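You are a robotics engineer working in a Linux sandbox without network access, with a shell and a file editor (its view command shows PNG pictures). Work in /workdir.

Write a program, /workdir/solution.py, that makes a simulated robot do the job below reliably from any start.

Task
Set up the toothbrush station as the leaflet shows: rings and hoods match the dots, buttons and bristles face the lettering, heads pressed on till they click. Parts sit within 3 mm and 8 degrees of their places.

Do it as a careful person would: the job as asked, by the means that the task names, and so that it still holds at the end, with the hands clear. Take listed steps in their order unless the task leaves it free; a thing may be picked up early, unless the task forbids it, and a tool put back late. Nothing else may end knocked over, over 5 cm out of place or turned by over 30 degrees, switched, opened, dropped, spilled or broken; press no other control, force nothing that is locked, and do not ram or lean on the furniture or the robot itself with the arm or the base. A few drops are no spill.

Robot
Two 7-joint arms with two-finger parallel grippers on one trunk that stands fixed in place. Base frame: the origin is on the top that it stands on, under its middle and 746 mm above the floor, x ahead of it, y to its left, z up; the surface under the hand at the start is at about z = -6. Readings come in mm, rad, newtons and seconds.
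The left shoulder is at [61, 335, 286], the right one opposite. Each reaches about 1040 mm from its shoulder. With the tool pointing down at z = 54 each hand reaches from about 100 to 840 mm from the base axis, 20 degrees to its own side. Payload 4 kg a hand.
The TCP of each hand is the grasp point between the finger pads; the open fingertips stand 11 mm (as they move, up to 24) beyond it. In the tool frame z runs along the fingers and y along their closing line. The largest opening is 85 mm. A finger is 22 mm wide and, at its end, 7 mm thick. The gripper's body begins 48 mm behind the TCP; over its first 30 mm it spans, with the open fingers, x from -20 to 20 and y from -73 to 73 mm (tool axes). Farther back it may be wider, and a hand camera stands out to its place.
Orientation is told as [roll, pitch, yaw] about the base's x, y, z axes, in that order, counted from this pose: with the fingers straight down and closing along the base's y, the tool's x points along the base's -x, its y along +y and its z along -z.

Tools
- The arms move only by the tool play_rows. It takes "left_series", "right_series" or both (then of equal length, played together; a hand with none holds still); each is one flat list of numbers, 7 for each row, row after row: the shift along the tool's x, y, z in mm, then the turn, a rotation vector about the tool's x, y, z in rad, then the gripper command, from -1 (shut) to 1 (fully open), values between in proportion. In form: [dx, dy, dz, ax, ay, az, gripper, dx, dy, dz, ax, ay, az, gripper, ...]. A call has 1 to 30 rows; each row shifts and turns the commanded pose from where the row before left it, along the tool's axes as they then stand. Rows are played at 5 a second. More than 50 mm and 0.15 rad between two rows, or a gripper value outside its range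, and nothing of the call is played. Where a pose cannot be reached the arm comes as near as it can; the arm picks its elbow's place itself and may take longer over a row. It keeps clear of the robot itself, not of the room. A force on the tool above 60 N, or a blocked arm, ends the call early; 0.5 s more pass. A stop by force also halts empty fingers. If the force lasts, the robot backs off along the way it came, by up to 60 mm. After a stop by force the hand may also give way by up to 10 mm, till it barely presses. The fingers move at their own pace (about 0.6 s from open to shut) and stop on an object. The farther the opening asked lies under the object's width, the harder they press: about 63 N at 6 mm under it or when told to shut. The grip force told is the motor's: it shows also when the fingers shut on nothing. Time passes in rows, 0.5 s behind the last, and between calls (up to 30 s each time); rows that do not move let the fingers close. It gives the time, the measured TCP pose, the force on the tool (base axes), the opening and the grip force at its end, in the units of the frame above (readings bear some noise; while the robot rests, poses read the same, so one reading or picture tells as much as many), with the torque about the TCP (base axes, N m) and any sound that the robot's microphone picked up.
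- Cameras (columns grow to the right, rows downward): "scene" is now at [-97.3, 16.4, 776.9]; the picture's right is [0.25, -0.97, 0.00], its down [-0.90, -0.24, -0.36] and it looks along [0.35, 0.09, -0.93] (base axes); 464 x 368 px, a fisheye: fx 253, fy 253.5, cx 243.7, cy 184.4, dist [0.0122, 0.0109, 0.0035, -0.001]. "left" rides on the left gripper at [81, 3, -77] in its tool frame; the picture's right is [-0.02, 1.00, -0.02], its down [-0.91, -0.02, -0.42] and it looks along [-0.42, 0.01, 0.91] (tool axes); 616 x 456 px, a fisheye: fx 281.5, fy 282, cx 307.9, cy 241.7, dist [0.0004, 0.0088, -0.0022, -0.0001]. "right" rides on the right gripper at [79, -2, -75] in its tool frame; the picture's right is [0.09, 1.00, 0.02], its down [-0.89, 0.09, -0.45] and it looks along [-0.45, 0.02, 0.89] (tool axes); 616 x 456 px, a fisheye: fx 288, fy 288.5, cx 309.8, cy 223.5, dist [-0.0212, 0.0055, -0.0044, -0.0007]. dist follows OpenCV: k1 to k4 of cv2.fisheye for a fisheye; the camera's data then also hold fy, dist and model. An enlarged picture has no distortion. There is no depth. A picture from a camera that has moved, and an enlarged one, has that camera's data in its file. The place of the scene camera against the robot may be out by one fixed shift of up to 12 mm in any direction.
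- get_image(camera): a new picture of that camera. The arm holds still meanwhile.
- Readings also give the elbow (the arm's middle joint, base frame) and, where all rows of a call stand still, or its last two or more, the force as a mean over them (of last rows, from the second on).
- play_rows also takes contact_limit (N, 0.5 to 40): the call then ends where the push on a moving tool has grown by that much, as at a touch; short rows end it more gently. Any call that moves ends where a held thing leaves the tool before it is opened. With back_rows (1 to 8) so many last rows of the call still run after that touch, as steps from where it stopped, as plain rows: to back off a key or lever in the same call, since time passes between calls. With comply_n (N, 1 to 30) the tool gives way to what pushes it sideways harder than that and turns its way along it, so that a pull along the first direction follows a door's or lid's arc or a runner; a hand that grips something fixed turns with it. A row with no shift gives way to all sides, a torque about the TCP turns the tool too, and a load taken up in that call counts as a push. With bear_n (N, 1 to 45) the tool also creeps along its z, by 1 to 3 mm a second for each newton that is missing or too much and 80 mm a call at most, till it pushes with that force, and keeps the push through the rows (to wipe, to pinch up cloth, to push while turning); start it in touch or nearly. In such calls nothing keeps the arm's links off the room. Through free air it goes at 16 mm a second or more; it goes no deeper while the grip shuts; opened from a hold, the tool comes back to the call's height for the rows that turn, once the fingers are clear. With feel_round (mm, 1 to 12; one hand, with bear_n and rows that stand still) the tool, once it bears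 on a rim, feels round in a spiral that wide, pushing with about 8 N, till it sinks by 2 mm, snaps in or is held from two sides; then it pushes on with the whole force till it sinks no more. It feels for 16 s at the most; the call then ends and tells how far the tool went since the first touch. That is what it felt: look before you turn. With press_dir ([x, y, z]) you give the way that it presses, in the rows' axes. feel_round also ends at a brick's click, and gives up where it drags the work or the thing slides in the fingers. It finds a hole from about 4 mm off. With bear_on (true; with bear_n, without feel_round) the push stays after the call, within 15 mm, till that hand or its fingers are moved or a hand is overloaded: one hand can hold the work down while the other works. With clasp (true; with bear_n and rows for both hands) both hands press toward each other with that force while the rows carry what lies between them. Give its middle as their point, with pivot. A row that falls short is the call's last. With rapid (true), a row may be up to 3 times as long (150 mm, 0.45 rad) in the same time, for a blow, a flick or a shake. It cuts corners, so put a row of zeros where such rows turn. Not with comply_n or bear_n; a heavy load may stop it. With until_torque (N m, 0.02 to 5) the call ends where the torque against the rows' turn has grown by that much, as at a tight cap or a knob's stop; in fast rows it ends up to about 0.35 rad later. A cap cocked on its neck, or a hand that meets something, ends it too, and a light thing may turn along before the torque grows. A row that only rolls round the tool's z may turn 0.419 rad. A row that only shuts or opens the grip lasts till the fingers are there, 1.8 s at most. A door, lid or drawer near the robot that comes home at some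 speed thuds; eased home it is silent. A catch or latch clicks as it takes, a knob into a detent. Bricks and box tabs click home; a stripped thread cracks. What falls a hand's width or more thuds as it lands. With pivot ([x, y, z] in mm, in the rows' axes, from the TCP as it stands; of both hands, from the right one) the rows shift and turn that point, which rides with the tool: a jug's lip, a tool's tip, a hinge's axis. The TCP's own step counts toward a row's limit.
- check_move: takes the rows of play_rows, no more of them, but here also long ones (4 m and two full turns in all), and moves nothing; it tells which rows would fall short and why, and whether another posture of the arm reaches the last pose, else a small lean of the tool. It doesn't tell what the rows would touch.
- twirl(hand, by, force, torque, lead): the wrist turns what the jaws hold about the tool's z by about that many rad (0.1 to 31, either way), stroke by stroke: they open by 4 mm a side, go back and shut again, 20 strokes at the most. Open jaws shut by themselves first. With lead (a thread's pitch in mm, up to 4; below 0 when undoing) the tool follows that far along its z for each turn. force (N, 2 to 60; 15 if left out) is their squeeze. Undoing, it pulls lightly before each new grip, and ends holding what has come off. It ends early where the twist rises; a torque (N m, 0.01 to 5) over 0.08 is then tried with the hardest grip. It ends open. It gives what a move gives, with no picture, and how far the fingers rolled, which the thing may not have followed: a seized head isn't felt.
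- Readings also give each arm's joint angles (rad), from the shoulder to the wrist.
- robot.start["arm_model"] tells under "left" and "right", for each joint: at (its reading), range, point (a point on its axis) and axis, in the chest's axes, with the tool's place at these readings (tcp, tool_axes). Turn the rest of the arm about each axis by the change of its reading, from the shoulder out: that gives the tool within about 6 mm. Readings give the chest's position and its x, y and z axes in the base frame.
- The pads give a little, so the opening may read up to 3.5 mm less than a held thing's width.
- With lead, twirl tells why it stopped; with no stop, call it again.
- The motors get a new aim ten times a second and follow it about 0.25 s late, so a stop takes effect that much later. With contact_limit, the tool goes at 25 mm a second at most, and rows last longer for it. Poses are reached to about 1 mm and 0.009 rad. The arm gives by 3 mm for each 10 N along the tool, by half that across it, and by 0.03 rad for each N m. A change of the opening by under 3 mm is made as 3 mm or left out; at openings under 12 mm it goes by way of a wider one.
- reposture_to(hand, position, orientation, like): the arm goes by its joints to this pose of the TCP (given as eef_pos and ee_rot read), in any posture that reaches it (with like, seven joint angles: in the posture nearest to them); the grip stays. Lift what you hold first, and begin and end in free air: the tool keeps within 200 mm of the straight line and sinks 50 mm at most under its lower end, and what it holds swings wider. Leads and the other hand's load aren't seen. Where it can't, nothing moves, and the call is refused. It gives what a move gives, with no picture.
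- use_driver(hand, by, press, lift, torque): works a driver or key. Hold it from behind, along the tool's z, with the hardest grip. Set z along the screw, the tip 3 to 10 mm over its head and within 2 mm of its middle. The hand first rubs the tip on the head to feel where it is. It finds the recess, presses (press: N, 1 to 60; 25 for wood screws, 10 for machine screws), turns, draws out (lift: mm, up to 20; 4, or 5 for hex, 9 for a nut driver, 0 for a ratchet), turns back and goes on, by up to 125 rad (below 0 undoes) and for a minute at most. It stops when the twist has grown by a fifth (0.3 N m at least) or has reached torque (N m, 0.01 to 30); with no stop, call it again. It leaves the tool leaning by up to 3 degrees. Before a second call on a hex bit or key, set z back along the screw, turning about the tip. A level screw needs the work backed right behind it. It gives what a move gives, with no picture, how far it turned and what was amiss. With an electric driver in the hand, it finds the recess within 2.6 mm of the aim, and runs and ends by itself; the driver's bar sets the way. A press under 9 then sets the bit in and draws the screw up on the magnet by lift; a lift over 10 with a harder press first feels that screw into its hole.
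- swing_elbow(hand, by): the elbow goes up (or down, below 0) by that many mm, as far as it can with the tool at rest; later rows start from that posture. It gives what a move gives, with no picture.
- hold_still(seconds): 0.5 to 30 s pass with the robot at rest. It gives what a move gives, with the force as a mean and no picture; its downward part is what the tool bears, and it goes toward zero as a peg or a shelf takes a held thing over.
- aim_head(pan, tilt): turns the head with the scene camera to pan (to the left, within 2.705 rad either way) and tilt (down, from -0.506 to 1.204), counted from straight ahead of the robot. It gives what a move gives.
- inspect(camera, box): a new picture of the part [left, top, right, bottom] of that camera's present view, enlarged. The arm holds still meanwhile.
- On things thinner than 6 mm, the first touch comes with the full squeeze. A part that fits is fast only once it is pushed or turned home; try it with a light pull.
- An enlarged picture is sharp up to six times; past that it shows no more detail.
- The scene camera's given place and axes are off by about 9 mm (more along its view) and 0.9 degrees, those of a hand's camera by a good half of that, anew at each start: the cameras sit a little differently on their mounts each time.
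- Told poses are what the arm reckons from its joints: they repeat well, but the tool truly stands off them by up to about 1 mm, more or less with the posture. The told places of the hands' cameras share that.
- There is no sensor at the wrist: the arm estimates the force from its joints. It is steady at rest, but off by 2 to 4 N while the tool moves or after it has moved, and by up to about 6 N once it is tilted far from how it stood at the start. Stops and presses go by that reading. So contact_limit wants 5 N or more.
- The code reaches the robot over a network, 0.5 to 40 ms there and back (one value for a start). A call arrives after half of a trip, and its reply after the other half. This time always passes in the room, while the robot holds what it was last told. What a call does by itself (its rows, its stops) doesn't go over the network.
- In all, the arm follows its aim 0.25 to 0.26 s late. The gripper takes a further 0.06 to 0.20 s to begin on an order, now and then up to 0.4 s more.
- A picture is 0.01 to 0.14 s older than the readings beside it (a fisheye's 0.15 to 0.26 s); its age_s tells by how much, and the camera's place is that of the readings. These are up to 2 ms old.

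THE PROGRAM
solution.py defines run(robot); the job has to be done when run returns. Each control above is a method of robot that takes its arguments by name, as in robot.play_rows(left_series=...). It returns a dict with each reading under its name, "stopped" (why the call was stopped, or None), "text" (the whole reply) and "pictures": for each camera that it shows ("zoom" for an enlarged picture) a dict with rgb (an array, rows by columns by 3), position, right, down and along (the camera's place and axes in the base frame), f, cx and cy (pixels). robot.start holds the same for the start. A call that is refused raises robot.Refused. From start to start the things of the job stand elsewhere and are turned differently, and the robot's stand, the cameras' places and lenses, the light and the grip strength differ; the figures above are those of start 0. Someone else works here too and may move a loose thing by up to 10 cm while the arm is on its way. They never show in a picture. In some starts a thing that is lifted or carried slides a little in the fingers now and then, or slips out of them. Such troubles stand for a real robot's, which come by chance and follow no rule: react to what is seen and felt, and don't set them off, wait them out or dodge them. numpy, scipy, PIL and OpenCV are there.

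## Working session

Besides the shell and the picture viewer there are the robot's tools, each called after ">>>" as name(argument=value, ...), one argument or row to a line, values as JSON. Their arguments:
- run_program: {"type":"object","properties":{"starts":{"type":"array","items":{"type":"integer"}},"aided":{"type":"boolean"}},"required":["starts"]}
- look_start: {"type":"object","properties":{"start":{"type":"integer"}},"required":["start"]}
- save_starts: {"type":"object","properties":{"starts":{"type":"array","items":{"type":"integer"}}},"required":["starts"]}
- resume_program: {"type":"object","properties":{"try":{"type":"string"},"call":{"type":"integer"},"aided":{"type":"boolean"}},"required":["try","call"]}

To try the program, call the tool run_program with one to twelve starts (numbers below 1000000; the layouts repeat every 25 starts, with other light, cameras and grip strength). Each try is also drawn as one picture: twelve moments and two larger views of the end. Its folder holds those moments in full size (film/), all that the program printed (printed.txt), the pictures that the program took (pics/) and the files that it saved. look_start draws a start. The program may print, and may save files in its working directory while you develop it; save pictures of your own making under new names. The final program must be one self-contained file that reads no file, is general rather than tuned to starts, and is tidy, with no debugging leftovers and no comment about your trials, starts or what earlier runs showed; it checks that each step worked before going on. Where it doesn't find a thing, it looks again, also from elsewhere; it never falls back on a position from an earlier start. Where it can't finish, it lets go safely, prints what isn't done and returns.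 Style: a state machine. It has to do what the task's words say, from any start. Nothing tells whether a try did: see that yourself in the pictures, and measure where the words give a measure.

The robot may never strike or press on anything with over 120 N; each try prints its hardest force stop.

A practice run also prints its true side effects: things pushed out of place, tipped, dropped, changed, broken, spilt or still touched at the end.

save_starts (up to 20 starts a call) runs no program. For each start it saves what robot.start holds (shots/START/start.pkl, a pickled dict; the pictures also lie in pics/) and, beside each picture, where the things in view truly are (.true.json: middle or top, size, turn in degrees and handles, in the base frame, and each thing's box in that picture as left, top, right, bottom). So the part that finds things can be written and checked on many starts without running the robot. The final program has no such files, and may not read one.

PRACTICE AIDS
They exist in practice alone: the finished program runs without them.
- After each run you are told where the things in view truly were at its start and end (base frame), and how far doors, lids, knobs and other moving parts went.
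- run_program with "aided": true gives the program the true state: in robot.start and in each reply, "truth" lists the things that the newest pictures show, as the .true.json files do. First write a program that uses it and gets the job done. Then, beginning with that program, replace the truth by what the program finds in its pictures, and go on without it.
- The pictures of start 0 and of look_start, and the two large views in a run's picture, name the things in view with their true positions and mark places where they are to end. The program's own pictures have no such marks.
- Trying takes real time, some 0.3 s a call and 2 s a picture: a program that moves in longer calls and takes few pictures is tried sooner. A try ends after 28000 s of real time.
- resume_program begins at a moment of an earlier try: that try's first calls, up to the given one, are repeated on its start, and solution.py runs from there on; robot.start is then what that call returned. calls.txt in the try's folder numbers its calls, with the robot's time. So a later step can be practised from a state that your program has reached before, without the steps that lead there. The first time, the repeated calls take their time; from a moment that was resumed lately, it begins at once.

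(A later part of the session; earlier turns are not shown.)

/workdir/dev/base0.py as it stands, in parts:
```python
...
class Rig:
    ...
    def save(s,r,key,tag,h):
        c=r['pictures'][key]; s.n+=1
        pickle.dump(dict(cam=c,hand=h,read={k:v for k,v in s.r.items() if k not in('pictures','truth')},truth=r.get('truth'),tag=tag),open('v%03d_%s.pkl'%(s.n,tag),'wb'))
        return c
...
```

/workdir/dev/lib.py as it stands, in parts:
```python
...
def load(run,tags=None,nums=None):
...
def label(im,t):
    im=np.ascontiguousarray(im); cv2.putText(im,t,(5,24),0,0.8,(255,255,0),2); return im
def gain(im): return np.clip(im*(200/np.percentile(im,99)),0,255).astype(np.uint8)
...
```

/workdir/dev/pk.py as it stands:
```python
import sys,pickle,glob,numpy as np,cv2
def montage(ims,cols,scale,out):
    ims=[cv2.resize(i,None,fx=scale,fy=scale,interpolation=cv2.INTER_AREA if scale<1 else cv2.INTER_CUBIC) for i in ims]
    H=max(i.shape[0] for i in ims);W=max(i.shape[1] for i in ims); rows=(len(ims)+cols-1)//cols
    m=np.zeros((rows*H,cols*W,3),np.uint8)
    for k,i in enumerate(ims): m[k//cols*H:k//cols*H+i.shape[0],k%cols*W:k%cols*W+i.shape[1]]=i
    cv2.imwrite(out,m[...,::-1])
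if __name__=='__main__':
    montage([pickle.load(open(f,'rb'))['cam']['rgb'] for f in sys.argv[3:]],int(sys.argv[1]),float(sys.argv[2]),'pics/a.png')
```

```bash
cd /workdir && python rep.py 037_start50 3500; python rep.py 037_start55 4500; python rep.py 037_start81 2500
```

```text
## 037_start50
DET#115 tray l28
SLIP carry#176; found beaker (246 270 17 | 9/87) t 87; choose>SEARCH#235; found beaker (246 270 17 | 9/87) t 87; choose>SEARCH#251; found beaker (246 270 17 | 9/87) t 87
DROP#482[210 236 272]; found handle (209 241 0 | 88/0) t 0; DET#623 beaker l30; approach>CHOOSE#625; DET#625 beaker l46; DET#643 beaker l26
DROP#751[ 450 -278 90]; found green ring (551 -388 5 | 3/90) t 90
SLIP carry#776; found green ring (428 -116 -6 | 0/0) t 180
DROP#871[320 -89 273]; insert>AIM#879x2; verify>INSPECT#905; BAD head[-3 -0 18] 4/2; verify>INSPECT#975; DET#982 head r19; verify>SEARCH#1002; found head (509 -173 2 | 37/92); DET#1052 head r25; verify>SEARCH#1069; found head (486 -239 -6 | -150/0)
DROP#1158[316 -37 285]; verify>INSPECT#1162; BAD green hood[ 0 0 25 ] 1/0; inspect>SEARCH#1169; found green hood (401 -30 -6 | 68/0) t 0
DROP#1232[402 60 244]; found red hood (375 23 5 | -176/89) t 90; choose>SEARCH#1258; found red hood (375 23 5 | 3/90) t 90; choose>SEARCH#1273; found red hood (375 24 5 | 3/90) t 90; wall 1622 cpu 224
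## 037_start55
DROP#129[ 271 -206 94]; found tray (361 -213 5 | -102/19) ERR [ 1 -0 -2] 0 tilt 18; EXC twist #306 Halted ['stops so far: 1, the hardest at 63 N', 'stopped in row 3 (left hand): the force on the tool passed its lim; approach>SEARCH#349; missing handle None [([239, 363, 73], 32), ([275, 285, 76], 0)]; search>SURVEY#364
DROP#537[175 18 298]; found handle (77 205 9 | 143/91) ERR [ 6 14 0] -11 tilt 90; found handle (-124 227 5 | 3/90); DET#645 handle l48; approach>CHOOSE#648; DET#648 handle l38; DET#698 handle r21; DET#765 handle l35; approach>SEARCH#772; REFUSED reposture_to it found no way there; nothing moved; missing handle None [([237, 360, 71], 37)]; search>SURVEY#785; found handle (-71 -660 -1 | -0/87); choose>SEARCH#1088; DET#1401 blue hood r23; wall 2233 cpu 659
## 037_start81
insert>AIM#439; grasp>SEARCH#494; found red ring (98 -259 0 | 0/0) t 0; DET#585 head r22
DROP#675[ 291 -142 265]
DROP#729[175 3 109]; found red hood (75 -9 9 | 119/90) t 90; choose>SEARCH#755; found red hood (75 -9 9 | 118/90) t 90; choose>SEARCH#759; found red hood (75 -8 10 | -151/90) t 90; wall 963 cpu 122
```

```bash
cd /workdir && ls runs/037_start50/film | head -20; python - <<'E'
from PIL import Image
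ims=[]
import glob
for s in (50,55,81):
    fs=sorted(glob.glob(f'runs/037_start{s}/film/*'))
    print(fs[-3:],Image.open(fs[-1]).size)
E
cat mont.py; cat dev/lib.py
```

```text
00_0s.png
01_71s.png
02_110s.png
03_221s.png
04_314s.png
05_509s.png
06_710s.png
07_1041s.png
08_1226s.png
09_1517s.png
10_1777s.png
11_2106s.png
['runs/037_start50/film/09_1517s.png', 'runs/037_start50/film/10_1777s.png', 'runs/037_start50/film/11_2106s.png'] (640, 400)
['runs/037_start55/film/09_1833s.png', 'runs/037_start55/film/10_2271s.png', 'runs/037_start55/film/11_2697s.png'] (640, 400)
['runs/037_start81/film/09_917s.png', 'runs/037_start81/film/10_1073s.png', 'runs/037_start81/film/11_1212s.png'] (640, 400)
import sys
from PIL import Image
def mont(out, cols, files, scale=1.0):
    ims=[Image.open(f).convert('RGB') for f in files]
    ims=[i.resize((int(i.width*scale),int(i.height*scale)),Image.LANCZOS) for i in ims]
    W=max(i.width for i in ims);H=max(i.height for i in ims)
    rows=(len(ims)+cols-1)//cols
    m=Image.new('RGB',(W*cols,H*rows))
    for k,i in enumerate(ims): m.paste(i,(W*(k%cols),H*(k//cols)))
    m.save(out)
if __name__=='__main__':
    mont(sys.argv[1],int(sys.argv[2]),sys.argv[4:],float(sys.argv[3]))
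import glob,pickle,sys,time
sys.path.insert(0,'/workdir/dev')
for _f in sorted(glob.glob('/workdir/src/*.py')): exec(compile(open(_f).read(),_f,'exec'))
from pk import montage
np.set_printoptions(precision=2,suppress=True,linewidth=200)
def raw(run):
    return [pickle.load(open(f,'rb')) for f in sorted(glob.glob(f'/workdir/runs/{run}/v*.pkl'))]
def survey(i):
    V=raw(f'007_start{i}')[:36]; cams={}
    for v in V:
        if 'dist' in v['cam']: cams.setdefault(v['hand'],Camera(v['hand'],v['cam']))
    views=[]
    for v in V:
        if 'dist' not in v['cam']:
            w=View(cams[v['hand']],v['cam']); w.tag=v['tag']; w.read=v['read']; views.append(w)
    truth={}
    for v in V:
        for t in v['truth']: truth[(t['name'],tuple(np.round(np.array(t['centre'])/6)))]=t
    T=[]
    for t in truth.values():
        if not any(u['name']==t['name'] and norm(np.array(u['centre'])-t['centre'])<4 for u in T): T.append(t)
    return cams,views,T
_C={}
def load(run,tags=None,nums=None):
    out=[]
    for f in sorted(glob.glob(f'/workdir/runs/{run}/v*.pkl')):
        n=int(f[-8:-4])
        if nums is not None and n not in nums: continue
        d=pickle.load(open(f,'rb'))
        if tags is not None and not any(t in d['tag'] for t in tags): continue
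        d['cam']['rgb']=cv2.imdecode(d['cam']['rgb'],1)
        c=Camera.__new__(Camera); c.name=d['hand']; c.correction=d['correction']; c.white=d['white']; c.bias=d.get('bias',np.zeros(3))
        v=View(c,d['cam'],[s.moved(d['pose']) for s in (PALM,*finger_solids(round(d['opening'])))]); v.raw=d['cam']['rgb']; v.tag=d['tag']; v.number=n; v.truth=d['truth']; v.tool=d['pose']; v.opening=d['opening']; out.append(v)
    return out
def label(im,t):
    im=np.ascontiguousarray(im); cv2.putText(im,t,(5,24),0,0.8,(255,255,0),2); return im
def gain(im): return np.clip(im*(200/np.percentile(im,99)),0,255).astype(np.uint8)
def draw(v,things,blockers=(),crop=None,size=300,text=''):
    im=gain(v.raw); k=1; o=np.zeros(2)
    if crop is not None:
        u=v.project(crop); c=(u.min(0)+u.max(0))/2; h=np.ptp(u,axis=0).max()*0.6+6; k=size/(2*h); o=c-h
    else: k=size/im.shape[0]
    im=cv2.warpAffine(v.raw,np.array([[k,0,-o[0]*k],[0,k,-o[1]*k]]),(size,size),flags=cv2.INTER_LINEAR); im=gain(im)
    for t in things:
        e=contour(t,v,blockers)
        for u,p in zip((v.project(e.points)-o)*k,e.painted): cv2.circle(im,tuple((u*8).round().astype(int).tolist()),6,(255,0,255) if p else(0,255,255),-1,cv2.LINE_AA,3)
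    cv2.putText(im,text,(3,14),0,0.45,(255,255,0),1); return im
def tpose(t): return standing([t['centre'][0],t['centre'][1],t['foot_top_z'][0]],np.radians(t['yaw']))@shift((0,1.75*('head' in t['name']),0))
def tthing(t,s):
    w=t['name'].split(); return Thing(w[-1],s,tpose(t),w[0] if w[-1] in('ring','hood') else None)
def tri(obs):
    A=np.zeros((3,3)); b=np.zeros(3)
    for v,u in obs:
        d=unit(v.pose[:3,:3]@np.r_[(np.array(u)-v.centre)/v.focal,1]); M=np.eye(3)-np.outer(d,d); A+=M; b+=M@v.eye
    return np.linalg.solve(A,b)
def onz(v,u,z):
    d=v.pose[:3,:3]@np.r_[(np.array(u)-v.centre)/v.focal,1]; return v.eye+d*(z-v.eye[2])/d[2]
class _U(pickle.Unpickler):
    def persistent_load(s,n): return globals()[n]
Scene.vacated=[]
def job(run,n): return _U(open(glob.glob(f'/workdir/runs/{run}/job{n:04d}_*.pkl')[0],'rb')).load()
```

```bash
cd /workdir && cat src/i_plan.py
```

```text
# ---------------------------------------------------------------- choosing a grasp

TILTS = (0.0, -0.25, 0.25, -0.5, 0.5, -0.65, 0.65, -0.8, 0.8, -2.35, 2.35)
SPARE_TILTS = tuple(side * tilt for tilt in (1.05, 1.3, QUARTER, 1.85, 2.1, 2.6, 2.9) for side in (-1, 1)) + (np.pi,)
CANTS = (-0.2, 0.2, -0.35, 0.35)
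ROOM_TO_LEAN = np.array([[-200.0, -640.0], [600.0, 470.0]])

# The tool's azimuth in a part's frame (None: whichever is level), the width between the pads, the point between them.
# roll turns the grip about the part's x.
Grip = collections.namedtuple("Grip", "azimuth width point cost roll", defaults=[0])
GRIPS = {
    "timer": [Grip(0, 24, (0, 0, 65), 0)],
    "beaker": [Grip(0, 53.5, (0, 0, 66), 0)],
    "ring": [Grip(0, 21.4, (0, 0, 4.4), 0)],
    "tray": [Grip(0, 31.6, (x, 0, 36), abs(x) / 10) for x in (0, -30, 30)],
    "hood": [Grip(0, 22.5, (0, 0, 17), 0), Grip(QUARTER, 19.3, (0, 0, 17), 0)],
    "handle": [Grip(quarters * QUARTER, (29, 26)[quarters % 2] - narrowing, (0, 0, z), cost)
               for z, narrowing, cost in ((105, 0, 0), (119, 0.8, 1.5), (129, 2.2, 3)) for quarters in range(4)],
    "head": [Grip(side * QUARTER, 11.5, (0, 0, 63), 0) for side in (-1, 1)],
}
# Grips that do for setting a part down elsewhere, though not for seating it.
SPARE_GRIPS = {
    "timer": [Grip(0, 24, (0, 0, 7), 1)],
    "beaker": [Grip(0, 48, (0, 0, 16), 1)],
    "tray": [Grip(azimuth, width, (47, 0, 17), 1, roll) for azimuth in (0, np.pi) for width, roll in ((31, 0), (34, QUARTER))],
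    "handle": [Grip(quarters * QUARTER, (29, 26)[quarters % 2], (0, 0, z), 2) for z in (25, 65) for quarters in range(4)],
    "head": [Grip(0, 15.5, (0, -4.6, 63), 3), Grip(np.pi, 15.5, (0, -4.6, 63), 3), Grip(None, 11.8, (0, 0, 27), 6)],
}

# pose is the tool's in the part's frame.
Grasp = collections.namedtuple("Grasp", "cost pose width spare")
# spin turns the part's frame into the one that the grasp is counted from.
Hold = collections.namedtuple("Hold", "cost spin opening")
NO_HOLD = Hold(np.inf, None, None)


class Move(collections.namedtuple("Move", "cost arm part spin grasp goal width opening")):
    """How a part gets to a goal pose. grasp is the tool's pose in the part's frame, turned by spin."""

    @property
    def pick(self):
        return self.part.pose @ self.spin @ self.grasp

    @property
    def clearance(self):
        """How far above the pick the open fingers are clear of the part."""
        return self.part.top + 8 - lowest_point(self.pick, self.opening)


def centred(held, grasp):
    """A part's pose in the tool's frame once the pads have squared it and brought it to their middle."""
    planned = inverse(grasp)
    return shift((held - planned)[:3, 3] * (1, 0, 1)) @ planned


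class Prism:
    """The upright block with rounded corners that holds some points and all below them.

    berth is the room to be left round it for being known only roughly."""

    def __init__(self, points, berth=0.0):
        flat = points[:, :2].astype(np.float32)
        centre, size, angle = cv2.minAreaRect(flat)
        spare = max(size[0] * size[1] - cv2.contourArea(cv2.convexHull(flat)), 0)
        self.centre = np.array(centre)
        self.axes = turn(Z * np.radians(angle))[:2, :2]
        self.corner = min(np.sqrt(spare / (4 - np.pi)), min(size) / 2)
        self.core = np.array(size) / 2 - self.corner
        self.top = points[:, 2].max()
        self.berth = berth
        self.bounds = [*(flat.min(0) - berth - 18).tolist(), *(points.max(0) + berth + (18, 18, 7)).tolist()]

    def beside(self, points):
        offsets = np.abs((points[..., :2] - self.centre) @ self.axes) - self.core
        return norm(np.maximum(offsets, 0)) + np.minimum(offsets.max(-1), 0) - self.corner - self.berth

    def gap(self, points):
        """The least room between the block and points; heights are known well and count double."""
        above = 2 * (points[:, 2] - self.top) - self.berth
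        low = above < 30
        return np.maximum(self.beside(points[low]), above[low]).min(initial=30.0)


def crowding(points, prisms):
    """The cost of coming so near to things; infinite at a touch."""
    (near, right, bottom), (far, left, _) = points.min(0).tolist(), points.max(0).tolist()
    cost = 0.0
    for prism in prisms:
        low_x, low_y, high_x, high_y, high_z = prism.bounds
        if low_x < far and low_y < left and near < high_x and right < high_y and bottom < high_z:
            gap = prism.gap(points)
            if gap < 1.5:
                return np.inf
            cost += (max(14 - gap, 0) / 7) ** 2
    return cost


def route(arm, goal, body, prisms, least, via=()):
    """Poses from above the tool to above a goal, just so high that body (tool frame) passes over all things."""
    poses = arm.arc(goal)
    if len(via):
        knots = np.vstack([arm.aim[:3, 3], via, goal[:3, 3]])[:, :2]
        ways = np.r_[0, np.cumsum(norm(np.diff(knots, axis=0)))]
        poses = arm.arc(goal, ways[-1] / 35)
        for pose, way in zip(poses, np.linspace(0, ways[-1], len(poses))):
            pose[:2, 3] = [np.interp(way, ways, column) for column in knots.T]
    heights = []
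    for pose in poses:
        points = apply(pose, body)
        rise = least - points[:, 2].min()
        for prism in prisms:
            rise = max(rise, prism.top + 22 - points[prism.beside(points) < 35, 2].min(initial=np.inf))
        while rise < 0 and arm.posture(shift(Z * rise) @ pose) is None:
            rise += 15
        heights.append(pose[2, 3] + rise)
    heights[0], heights[-1] = max(heights[0], arm.aim[2, 3]), max(heights[-1], goal[2, 3])
    steps = np.arange(len(poses))
    heights = (heights - 50 * np.abs(steps - steps[:, None])).max(1)
    return [at_height(pose, z) for pose, z in zip(poses, heights)]


def strain(arm, pose):
    """The cost of an arm's posture at a pose, to which it comes straight down; infinite out of reach."""
    overhead = None if arm.posture(pose) is None else arm.overhead(pose)
    if overhead is None:
        return np.inf
    above = [at_height(pose, min(pose[2, 3] + rise, 290)) for rise in (50, 110)]
    postures = [arm.posture(between) for between in (pose, *above, overhead)]
    if any(posture is None for posture in postures):
        return np.inf
    _, _, _, bend, twist, _, roll = np.array(postures).T
    wrist = (arm.wrist(pose) + arm.shoulder)[:2]
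    low, high = np.minimum(ROOM_TO_LEAN[0], pose[:2, 3] - 40), np.maximum(ROOM_TO_LEAN[1], pose[:2, 3] + 40)
    if np.ptp(roll) > 2 or (wrist < low).any() or (wrist > high).any():
        return np.inf
    lean = np.pi - lean_of(pose)
    return (4 * max(bend.max() - 2.3, 0) + 2 * max(0.9 - bend.min(), 0) + 2 * max(np.abs(roll).max() - 2.2, 0)
            + max(np.abs(twist).max() - 1.0, 0) + norm(arm.wrist(pose)) / 500 + 0.2 * abs(roll[0])
            + 1.5 * lean + 0.5 * (lean > 0.1) + 20 * max(lean - 0.85, 0)
            + 6 * sum(not apart(pose, failed, 30, 0.4) for failed in arm.failed))


def grasps_of(part, spare):
    """The ways to hold a part that keep it clear of the palm; with spare also those that can't seat it."""
    skin = np.vstack([solid.skin(8) for solid in part.shape.solids])
    level = heading(part.pose[2, :3])
    found = []
    for grip in GRIPS[part.kind] + SPARE_GRIPS.get(part.kind, []) * spare:
        width = grip.width * part.scale
        azimuths = (level, level + np.pi) if grip.azimuth is None else (grip.azimuth,)
        for azimuth, tilt in itertools.product(azimuths, TILTS + SPARE_TILTS * spare):
            pose = (shift(np.array(grip.point) * part.scale) @ turn(X * grip.roll) @ hand_pose((0, 0, 0), azimuth, tilt)
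                    @ shift(Z * (11 - tip_reach(width))))
            if not PALM.holds(apply(inverse(pose), skin)).any():
                found.append(Grasp(grip.cost, pose, width, grip not in GRIPS[part.kind] or tilt not in TILTS))
    return found


def overreach(pose, width, part):
    """How far the tool has to be raised from a pose so that the fingers, open or shut, stay above a part's foot."""
    return max(part.bottom + 2 - min(lowest_point(pose, width + room) for room in (0, 20)), 0)


def raised(grasp, part):
    """A grasp drawn up just so far that the fingers don't reach under the part."""
    return grasp._replace(pose=shift(part.pose[2, :3] * overreach(part.pose @ grasp.pose, grasp.width, part)) @ grasp.pose)


@functools.lru_cache(None)
def spins(kind):
    return np.array([turn(Z * 2 * np.pi * index / SYMMETRY[kind]) for index in range(SYMMETRY[kind])])


def best_hold(arm, part, grasp, prisms):
    """How an arm can best shut or open its hand on a part with a grasp."""
    turns = spins(part.kind)
    poses = part.pose @ turns @ grasp.pose
    options = []
    for index in np.flatnonzero((np.abs(poses[:, 2, 1]) < 0.36) & (poses[:, 2, 2] < -0.55)):
        lack = overreach(poses[index], grasp.width, part)
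        pose = shift(Z * lack) @ poses[index]
        if lack < 14:
            options.append((strain(arm, pose) + 15 * abs(pose[2, 1]), turns[index], pose))
    best = NO_HOLD
    for cost, spin, pose in sorted(options, key=lambda option: option[0]):
        if cost >= best.cost:
            break
        sight = np.linspace(part.middle, (pose @ arm.mount)[:3, 3] + Z * 20, 24)[3:]
        cost += min(crowding(sight, prisms), 30 / part.shape.radius)
        for room, extra in ((14, 0), (7, 0.7)):
            opening = round(grasp.width + room + 20 * abs(pose[2, 1]))
            total = cost + extra + crowding(apply(pose, hand_skin(opening)), prisms)
            best = Hold(total, spin, opening) if total < best.cost else best
    return best


def plan_move(part, goals, obstacles, stops=(), seating=True):
    """The first Move of the cheapest sequence that brings a part to one of the goals, or None.

    On its way the part may be set down at stops. obstacles holds the prisms for each arm."""
    poses = [*goals, *stops]
    spare = bool(stops) or not seating
    grasps = grasps_of(part, spare)
    off_centre = [grasp._replace(pose=grasp.pose @ shift(X * x), spare=True) for grasp in grasps for x in (-6, 6)]
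    canted = [Grasp(grasp.cost, grasp.pose @ shift(Z * 11) @ turn(X * cant) @ shift(Z * -11), grasp.width + 8 * abs(cant), True)
              for grasp in grasps for cant in CANTS]
    for some in (grasps, off_centre, canted)[:3 if spare else 1]:
        ways = [(arm, grasp, best_hold(arm, part, grasp, obstacles[arm])) for arm in obstacles for grasp in some]
        ways = [(arm, grasp, pick) for arm, grasp, pick in ways if pick.cost < np.inf]
        if ways:
            break
    else:
        return None
    ways += [(arm, grasp, NO_HOLD) for arm in obstacles for grasp in grasps
             if stops and not any(arm is way[0] and grasp is way[1] for way in ways)]
    holds = [[NO_HOLD if seating and grasp.spare and index < len(goals) else best_hold(arm, part.at(pose), grasp, obstacles[arm])
              for arm, grasp, _ in ways] for index, pose in enumerate(poses)]
    costs = np.array([[hold.cost for hold in row] for row in holds])
    efforts = np.array([5 + grasp.cost for _, grasp, _ in ways])
    onward = np.where(np.arange(len(poses)) < len(goals), 0, np.inf)[:, None]
    for _ in range(3):
        onward = np.minimum(onward, (costs + efforts + (costs + onward).min(0)).min(1, keepdims=True))
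    spots = np.array(poses)[:, None, :3, 3]
    way = norm(spots - part.middle) + seating * norm(spots - spots[0])
    totals = efforts + [pick.cost for *_, pick in ways] + way / 200 + costs + onward
    if totals.min() == np.inf:
        return None
    where, which = np.unravel_index(totals.argmin(), totals.shape)
    arm, grasp, pick = ways[which]
    goal = poses[where] @ holds[where][which].spin
    grasp = raised(raised(grasp, part.at(part.pose @ pick.spin)), part.at(goal))
    return Move(totals.min(), arm, part, pick.spin, grasp.pose, goal, grasp.width, pick.opening)


def rock(arm, foot, axis, cycles, twist=0.0, rise=0.0, swivel=0.0):
    """Rocks a held handle about an axis through its foot while turning it, raising it or swivelling it to and fro."""
    arm.move(*(shift(foot + Z * rise * share) @ turn(axis * 0.06 * np.sin(2 * np.pi * cycles * share))
               @ turn(Z * (twist * share + swivel * np.sin(6 * np.pi * share))) @ shift(-foot) @ arm.aim
               for share in np.linspace(0, 1, 8 * cycles + 1)))


def untwist(handle, rack):
    """The turn that frees a handle, which jams in its socket unless it stands about square; 0 if it is free."""
    askew = wrap(yaw_of(handle.pose) - yaw_of(rack.pose), np.pi)
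    askew, play = (askew, 0.25) if abs(askew) < 1 else (wrap(askew, QUARTER), 0.07)
    return -askew - 0.04 * np.sign(askew) if abs(askew) > play else 0.0
```

```bash
cd /workdir && cat src/j_scene.py
```

```text
# ---------------------------------------------------------------- what is where

TABLE = np.array([[-80.0, -680.0], [760.0, 620.0]])
TRUNK = [lathe("foot", (-10, 50), (45, 50)), Solid("block", corners((-80, 50), (-35, 35), (45, 112))),
         Solid("mast", corners((-100, 25), (-25, 25), (112, 800)))]

Rated = collections.namedtuple("Rated", "rating thing")


class Scene:
    """The parts, and the props among which they stand: station, leaflet, board and rack."""

    def __init__(self, station, shoulders):
        self.robot = TRUNK + [lathe("arm", (-300, 55), (55, 55)).moved(shift(shoulder)) for shoulder in shoulders]
        self.props = {"station": station}
        self.parts = []
        self.vacated = []  # the places where parts have been missed
        self.table = station.pose[2, 3]

    @property
    def station(self):
        return self.props["station"]

    def things(self, *but):
        return [thing for thing in (*self.props.values(), *self.parts) if thing not in but]

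    def blockers(self, thing, *but):
        """The solids that may hide some of a thing."""
        near = [other for other in self.things(thing, *but) if other.top > thing.bottom + 1
                and norm(other.middle - thing.middle) < 2 * other.shape.radius + thing.shape.radius + 60]
        return self.robot + [solid for other in near for solid in other.solids()]

    def prisms(self, *but):
        """The room that a hand has to keep out of."""
        prisms = [Prism(solid.points, 7) for solid in self.robot]
        for thing in self.things(*but):
            if thing.kind == "leaflet":
                prisms += [Prism(thing.point(corners((-210, 210), (y, 186), [38 + 1.73 * y])), 6)
                           for y in range(0, 150, 19)]
            else:
                prisms += [Prism(solid.points) for solid in thing.solids()]
        return prisms

    def courses(self, start, goal):
        """Points to go by from a start to a goal: none, or such that lead along the station's front or back."""
        (start_x, *_), (goal_x, *_) = apply(inverse(self.station.pose), [start, goal])
        yield ()
        for y in (-110, 115):
            via = apply(self.station.pose, [(np.clip(start_x, -215, 215), y, 0), (goal_x, y, 0)])
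            yield from (via, via[1:])

    def risk(self, poses, body):
        """How bad a way is for a load: its length, with more weight where it is high or above an awkward place."""
        spots = np.array(poses)[:, :3, 3]
        posts = [Prism(solid.points) for solid in self.robot]
        props = [Prism(self.props[kind].points()) for kind in self.props.keys() & {"station", "leaflet"}]
        room = np.min([post.beside(spots) - 40 for post in posts] + [prop.beside(spots) for prop in props], 0)
        weights = 0.1 + spots[:, 2] / 1000 + ramp(room, 50, 0)
        grazes = any(post.gap(apply(pose, body)) < 12 for pose in poses[1:-1] for post in posts)
        return norm(np.diff(spots, axis=0)) @ weights[1:] + 1000 * grazes

    def relief(self, points, *but):
        """The heights of what lies under points, wells and open vessels included."""
        heights = np.full(points.shape[:-1], self.table)
        for thing in self.things(*but):
            for prism in (Prism(solid.points, -1.5) for solid in thing.solids()):
                inside = prism.beside(points)
                tops = np.where(inside < 0, prism.top, self.table)
                if thing.kind in ("tray", "beaker") and lean_of(thing.pose) < 0.3:
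                    tops[inside < -1] = thing.bottom + 2
                for rim, _ in thing.shape.marks[-len(WELLS):] if thing.kind in ("station", "rack") else ():
                    tops[Prism(apply(thing.pose, rim), 1.5).beside(points) < 0] -= 21 * thing.scale
                heights = np.maximum(heights, tops)
        return heights

    def find_leaflet(self, views):
        """The leaflet stands beyond the station."""
        model, best = resting(Thing("leaflet", 1.0, np.eye(4)), -Z), 0.35
        for place in self.station.point(corners((-270, -90, 90, 270), (240, 400), [0])):
            thing = model.at(shift(place) @ model.pose)
            thing, standout = close_in(thing, best_views(thing, views, 12), period=2 * np.pi)
            if standout > best:
                best = standout
                self.props["leaflet"] = fit(thing, best_views(thing, views, 12), (5, 5, 0, 0, 0, 0.05), reach=6)

    def find_board(self, views):
        """The board is the wooden rectangle of about its size."""
        step, size = 2.0, np.ptp(SHAPES["board"].points, axis=0)
        wood = (coverage("wood", views, TABLE, step, [self.table + size[2]]) > 0.4).astype(np.uint8)
        for operation, cells in ((cv2.MORPH_OPEN, 3), (cv2.MORPH_CLOSE, 21), (cv2.MORPH_OPEN, 41)):
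            wood = cv2.morphologyEx(wood, operation, cv2.getStructuringElement(cv2.MORPH_ELLIPSE, (cells, cells)))
        for border in cv2.findContours(wood, cv2.RETR_EXTERNAL, cv2.CHAIN_APPROX_NONE)[0]:
            centre, sides, angle = cv2.minAreaRect(border)
            scale = np.r_[max(sides) * step, min(sides) * step, size[2]] / size
            if np.abs(scale - 1).max() < 0.25:
                yaw = np.radians(angle) + QUARTER * (sides[0] < sides[1])
                self.props["board"] = Thing("board", scale, standing((*(TABLE[0] + step * np.array(centre)), self.table), yaw))

    def find_rack(self, handle, views):
        """Finds the rack round a handle that stands in it. If it has turned, so have the other handles."""
        foot, old = handle.pose[:3, 3], self.rack_of(handle)
        model = Thing("rack", self.station.scale, np.eye(4))
        sockets = [apply(inverse(old.pose), foot)] if old else model.point(RACK_SOCKETS[:2])
        yaws = yaw_of(old.pose) + np.arange(-1, 1, 0.05) if old else np.arange(0, 2 * np.pi, 0.05)
        guesses = [model.at(at_height(standing(foot, yaw) @ shift(-socket), self.table)) for socket in sockets for yaw in yaws]
        views = best_views(handle, views, 6, self.robot)
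        standouts = np.array([contrast(guess, views, np.zeros((1, 3)), 4)[0] for guess in guesses])
        if standouts.max() > 0.25:
            rack = fit(guesses[standouts.argmax()], views, (2, 2, 0, 0, 0, 0.03), self.blockers(handle, old) + handle.solids())
            for part in self.parts if old else ():
                if part is not handle and self.rack_of(part):
                    part.pose = rack.pose @ inverse(old.pose) @ part.pose
            self.props["rack"] = rack

    def floors(self, model, area):
        """Where a part may rest: (height, area, test of a place) for the table and the top of each prop."""
        tops = {kind: Prism(prop.points()) for kind, prop in self.props.items()}
        yield self.table, area, lambda place: all(top.beside(place) > -8 for top in tops.values())
        if model.kind == "handle" and lean_of(model.pose) < 0.1:
            yield self.table + RACK_SOCKETS[0, 2] * model.scale, area, lambda place: tops["station"].beside(place) > 0
        for kind in tops.keys() - {"leaflet"}:
            within = np.clip(area_round(self.props[kind].points(), 25), *area)
            if np.ptp(within, axis=0).min() > 20:
                yield tops[kind].top, within, lambda place, top=tops[kind]: top.beside(place) < 10

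    def flat_guesses(self, model, count, views, area, sides):
        """Where a part may lie on one of these sides."""
        for side in sides:
            model = resting(model, side)
            period = 2 * np.pi / (SYMMETRY[model.kind] if side[2] else 1)
            for z, within, bears in self.floors(model, area):
                things = (model.at(shift(place + Z * z) @ model.pose) for place in blobs(model, views, within, z) if bears(place))
                for thing in itertools.islice(itertools.filterfalse(self.taken, things), count + 6):
                    thing, standout = close_in(thing, best_views(thing, views, 5, self.robot), self.blockers(thing), period)
                    if standout > 0.15:
                        yield thing

    def appraise(self, thing, views, spread):
        """A guess fitted to the views, and how well they bear it out. Each earlier miss at its place counts against it."""
        views, blockers = best_views(thing, views, 5, self.robot), self.blockers(thing)
        thing = fit(thing, views, spread, blockers, reach=2 * spread[2] + 1.5)
        edges, standout = agreement(thing, views, blockers)[0], contrast(thing, views, np.zeros((1, 3)), 1.2, blockers)[0]
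        if thing.kind == "tray":
            standout *= 0.7 + 0.1 * thing.pose[2, 2]
        return Rated(edges + standout / 2 - 0.1 * max(self.misses_at(thing) - 1, 0), thing)

    def rate(self, guesses, views, spread):
        """Appraises guesses. The best one, if it leaves doubt, is nudged about for a better fit."""
        rated = [self.appraise(guess, views, spread) for guess in guesses if not self.taken(guess)]
        for nudge in SCATTER[1:, :6] * spread if rated else ():
            rating, thing = max(rated, key=lambda entry: entry.rating)
            if 0.4 < rating < 1:
                change = shift(thing.middle + nudge[:3] * thing.shape.radius / 25) @ turn(nudge[3:] / 3) @ shift(-thing.middle)
                rated.append(self.appraise(thing.at(change @ thing.pose), views, spread))
        return rated

    def misses_at(self, thing):
        return sum(norm(thing.middle - spot) < 12 for spot in self.vacated)

    def adopt(self, rated, count, least, views):
        """Adds up to count of the best rated things to the parts, and returns them."""
        found = []
        for rating, thing in sorted(rated, key=lambda entry: -entry.rating):
            if len(found) < count and rating > least and not self.taken(thing):
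                thing.pose = oriented(thing, best_views(thing, views, 10, self.robot), self.blockers(thing)).pose
                found.append(thing)
                self.parts.append(thing)
        return found

    def leads(self, rated):
        """The best of the rated things, at two places at most, that are worth a closer look."""
        things = []
        for rating, thing in sorted(rated, key=lambda entry: -entry.rating):
            if rating > 0.5 and all(norm(thing.middle - other.middle) > 80 for other in things) and not self.taken(thing):
                things.append(thing)
        return things[:2]

    def free_poses(self, part, sides):
        """Poses of a part resting on these sides, at a few places on the table with room round them."""
        plane = grid(np.arange(150, 500, 20), np.arange(-460, 400, 20), self.table)
        room = np.min([prism.beside(plane) - min(prism.top, 300) / 6 for prism in self.prisms(part)], 0)
        rests = [resting(part, side).pose for side in sides]
        return [standing(plane[index], yaw) @ rest for index in peaks(room, 5, 25, 5) for rest in rests
                for yaw in np.arange(0, 6.2 / (SYMMETRY[part.kind] if abs(rest[2, 2]) > 0.9 else 1), np.pi / 6)]

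    def taken(self, thing):
        """Whether a known part, a prop or the robot fills the place of this one."""
        solids = self.robot + [solid for part in self.parts for solid in part.solids()]
        return (any(norm(part.middle - thing.middle) < 13 for part in self.parts)
                or self.relief(thing.middle[None], self.props.get("leaflet"), *self.parts)[0] > thing.middle[2]
                or any(solid.holds(thing.middle, 3) for solid in solids))

    def rack_of(self, part):
        """The rack, if this part stands in it."""
        rack = self.props.get("rack")
        return rack if rack and Prism(rack.points()).gap(part.point([(0, 0, 5)])) < 0 else None

    def rack_rose(self, views, handle, rise):
        """Whether views show that the rack came along with a handle that was raised so far."""
        rack, foot = self.props["rack"], handle.pose[:3, 3]
        ends = rack.point([(-112, 0, 0), (112, 0, 0)])
        hinge = ends[norm(ends - foot).argmax()]
        tipped = shift(hinge) @ turn(np.cross(foot - hinge, Z) * rise / norm(foot - hinge) ** 2) @ shift(-hinge)
        blockers = self.blockers(rack) + [solid for view in views for solid in view.screens]
        guesses = [close_in(rack.at(change @ rack.pose), views, blockers)[0] for change in (np.eye(4), tipped, shift(Z * rise))]
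        seen = best_fit([rack, *guesses], views, (2, 2, 1, 0.02, 0.01, 0.03), blockers, shift(foot))
        return (apply(seen.pose @ inverse(rack.pose), foot) - foot)[2] > rise / 2

    def in_sight(self, thing, view):
        """The share of a thing's contour that other things leave open to a view."""
        return len(contour(thing, view, self.blockers(thing)).points) / (len(contour(thing, view).points) + 1)

    def track(self, thing, views, spread):
        """Fits a thing anew if the last view that can show it has it about there. Returns False if it hasn't."""
        views = [view for view in views if self.in_sight(thing, view) > 0.3]
        if not views:
            return True
        blockers = self.blockers(thing)
        found = best_fit([thing, close_in(thing, views, blockers)[0]], views, spread, blockers)
        edges, paint = agreement(found, views[-1:], blockers)
        there = edges > 0.5 and paint > 0.15
        if there:
            thing.pose = found.pose
        return there

    def gone(self, thing, view):
        """Whether a view shows a thing's place clearly, and empty."""
        if view.shows(thing.points()).mean() < 0.9 or self.in_sight(thing, view) < 0.7:
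            return False
        blockers = self.blockers(thing)
        edges, paint = agreement(fit(thing, [view], ON_SUPPORT, blockers), [view], blockers)
        return edges + paint / 2 < 0.35
```

```bash
cd /workdir/dev && cat pk.py | head -30; cat why.py; cat > t31.py <<'E'
from lib import *
import os
ims=[]
for run,lo,hi in (('037_start50',1258,1290),('037_start81',755,764),('037_start55',349,364),('037_start55',772,785)):
    V=load(run,nums=range(lo,hi))[:2]
    for v in V: ims.append(label(cv2.resize(gain(v.raw),(300,300)),run[-2:]+' #%d'%v.number))
from PIL import Image
while len(ims)%4: ims.append(ims[0]*0)
Image.fromarray(np.vstack([np.hstack(ims[i:i+4]) for i in range(0,len(ims),4)])).save('/tmp/a.png')
E
python t31.py
```

```text
import sys,pickle,glob,numpy as np,cv2
def montage(ims,cols,scale,out):
    ims=[cv2.resize(i,None,fx=scale,fy=scale,interpolation=cv2.INTER_AREA if scale<1 else cv2.INTER_CUBIC) for i in ims]
    H=max(i.shape[0] for i in ims);W=max(i.shape[1] for i in ims); rows=(len(ims)+cols-1)//cols
    m=np.zeros((rows*H,cols*W,3),np.uint8)
    for k,i in enumerate(ims): m[k//cols*H:k//cols*H+i.shape[0],k%cols*W:k%cols*W+i.shape[1]]=i
    cv2.imwrite(out,m[...,::-1])
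if __name__=='__main__':
    montage([pickle.load(open(f,'rb'))['cam']['rgb'] for f in sys.argv[3:]],int(sys.argv[1]),float(sys.argv[2]),'pics/a.png')
from lib import *
def why(j,p):
    print(p,p.middle,np.degrees(lean_of(p.pose)))
    for arm in j.arms:
        R=[]; O=j.obstacles(arm,p)
        for g in grasps_of(p,True):
            for s in spins(p.kind):
                P=p.pose@s@g.pose
                if abs(P[2,1])<0.36 and P[2,2]<-0.55:
                    P=shift(Z*max(p.bottom+2-lowest_point(P,g.width),0))@P; st=strain(arm,P)
                    if st<np.inf:
                        S=apply(P,hand_skin(round(g.width+7))); G=[o.gap(S) for o in O]; R.append((round(min(G),1),O[np.argmin(G)].centre.round(),round(O[np.argmin(G)].top),round(np.pi-lean_of(P),2)))
        print(' ',arm.name,len(R),*[' '.join(map(str,r))+';' for r in sorted(R,key=lambda r:-r[0])[:3]])
if __name__=='__main__':
  for a in sys.argv[1:]:
    run,name=a.split(':'); f=sorted(glob.glob(f'/workdir/runs/{run}/job*'))[-1]; j=job(run,int(f.split('job')[-1][:4]))
    for p in j.loose():
        if name in str(p).replace(' ',''): why(j,p)
```

View /tmp/a.png

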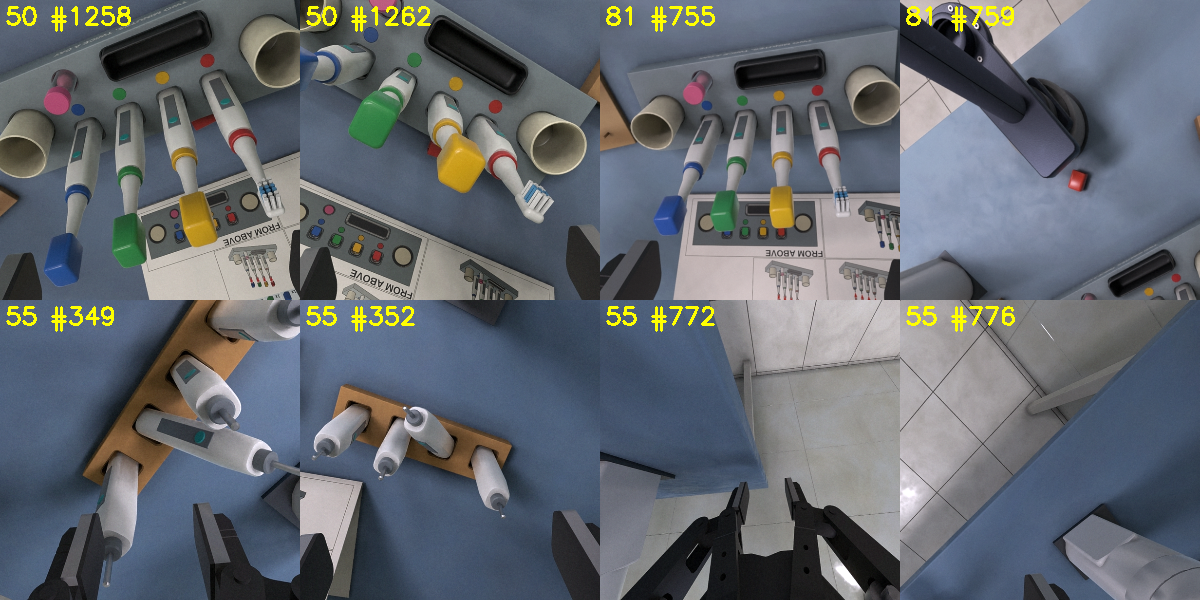

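```bash
cd /workdir && cat seg.sh calls.sh; ./seg.sh 037_start55 225 350 210
```

```text
#!/bin/bash
# seg.sh RUN FROM TO: state-level log
awk -v a=$2 -v b=$3 '{ if (match($0,/#[0-9]+/)) n=substr($0,RSTART+1,RLENGTH-1)+0; if (n>=a && n<=b) print }' /workdir/runs/$1/log.txt | grep -E '^( \*|==|!!|   look)|REFUSED' | sed -E 's/([0-9]\.[0-9])[0-9]+/\1/g; s/ +/ /g; s/^ look (#[0-9]+).*/\1/' | cut -c1-${4:-150} | awk '/^#/{printf "%s ",$0; next}1'
#!/bin/bash
# calls.sh RUN FROM TO
awk -v a=$2 -v b=$3 '{ if (match($0,/#[0-9]+/)) n=substr($0,RSTART+1,RLENGTH-1)+0; if (n>=a && n<=b) print }' /workdir/runs/$1/log.txt | grep -v '^     err' | grep -v '^ =' | cut -c1-${4:-200}
#226  * inspect beaker OK [ 0.6 -0.5 0. ] 0.0° lean 0.0° [0.8 0.8] TRUTH-err [-0. -0.9 -1.4] 0.0° tilt 0
 * inspect beaker OK [ 0.1 -0.9 0. ] 0.0° lean 0.0° [0.8 0.8] TRUTH-err [-0. -0.3 -1.4] 0.0° tilt 0
#230 #233 #237 #241 #245 #249 #253  * examine [('(261.5 446.4 -1.1 | 113.3° lean 0.0°)', ' TRUTH-err [ 0.5 1.4 -0.9] 0.3° tilt 0')] rack (271.9 367.4 -6.7 | -82.3° lean 0.0°)
== #253 handle TWIST left cost 8.2 tilt 0.0 0.0 w 27.4 41 grasp [ 0. 0. 112.1] (261.5 446.4 -1.1 | 113.3° lean 0.0°) cpu 0.9
#257  * track handle True [-1.3 -0.3 0.0] 0.0° [0.8 0.9 ] TRUTH-err [-0.9 1. -0.9] 0.3° tilt 0
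#259  * track handle True [0.1 0.1 0.0] 0.0° [0.8 0.9] TRUTH-err [-0.8 1.2 -0.8] 0.3° tilt 0
#272 #276 #280 #284 #288 #292 #295  * examine [('(261.3 446.4 -1.2 | 95.2° lean 0.0°)', ' TRUTH-err [ 0.3 2.4 -1. ] -0.8° tilt 0')] rack (272.5 367.8 -6.7 | -82.6° lean 0.0°)
== #295 handle TWIST left cost 8.9 tilt 0.0 0.0 w 27.4 41 grasp [ -0. -0. 112.1] (268.7 394.1 -1.1 | 127.5° lean 0.0°) cpu 0.3
#299  * track handle True [ 2.3 0.0 -0.0] 0.0° [0.8 0.8] TRUTH-err [ 2. 1.1 -0.9] -0.5° tilt 0
#301  * track handle True [-0.4 -0.2 0.0] 0.0° [0.8 0.9] TRUTH-err [ 1.8 1.1 -0.9] -0.5° tilt 0
!! EXC twist #306 Halted ['stops so far: 1, the hardest at 63 N', 'stopped in row 3 (left hand): the force on the tool passed its limit at 63 N (the readings are from after the stop); the commanded pose is now 
#311 #312  * aim handle foot [ 2.3 -0.4 0.0] rot [-0.0 1.4 0. ] [0.8 0.6] TRUTH-err [ 1.3 0.2 -1.7] -0.7° tilt 1 goal [-0.1 1.4 0. ]
 * insert handle [ 2.0 0.8 16.8] RELEASE clicks 0
#320 #323 #327 #331 #335 #339 #343  * examine [('(268.9 395.5 -1.1 | 135.2° lean 0.0°)', '')] rack (271.9 365.9 -6.7 | -80.0° lean 0.0°)
== #343 handle TWIST left cost 8.7 tilt 0.0 0.0 w 27.4 41 grasp [ -0. -0. 112.1] (268.9 395.5 -1.1 | 135.2° lean 0.0°) cpu 0.3
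#347  * track handle False [0. 0. 0.] 0.0° [0.2 0.3] 
#349  * track handle False [0. 0. 0.] 0.0° [0.2 0.3] 
!! approach -> SEARCH #349 handle ['handle']
```

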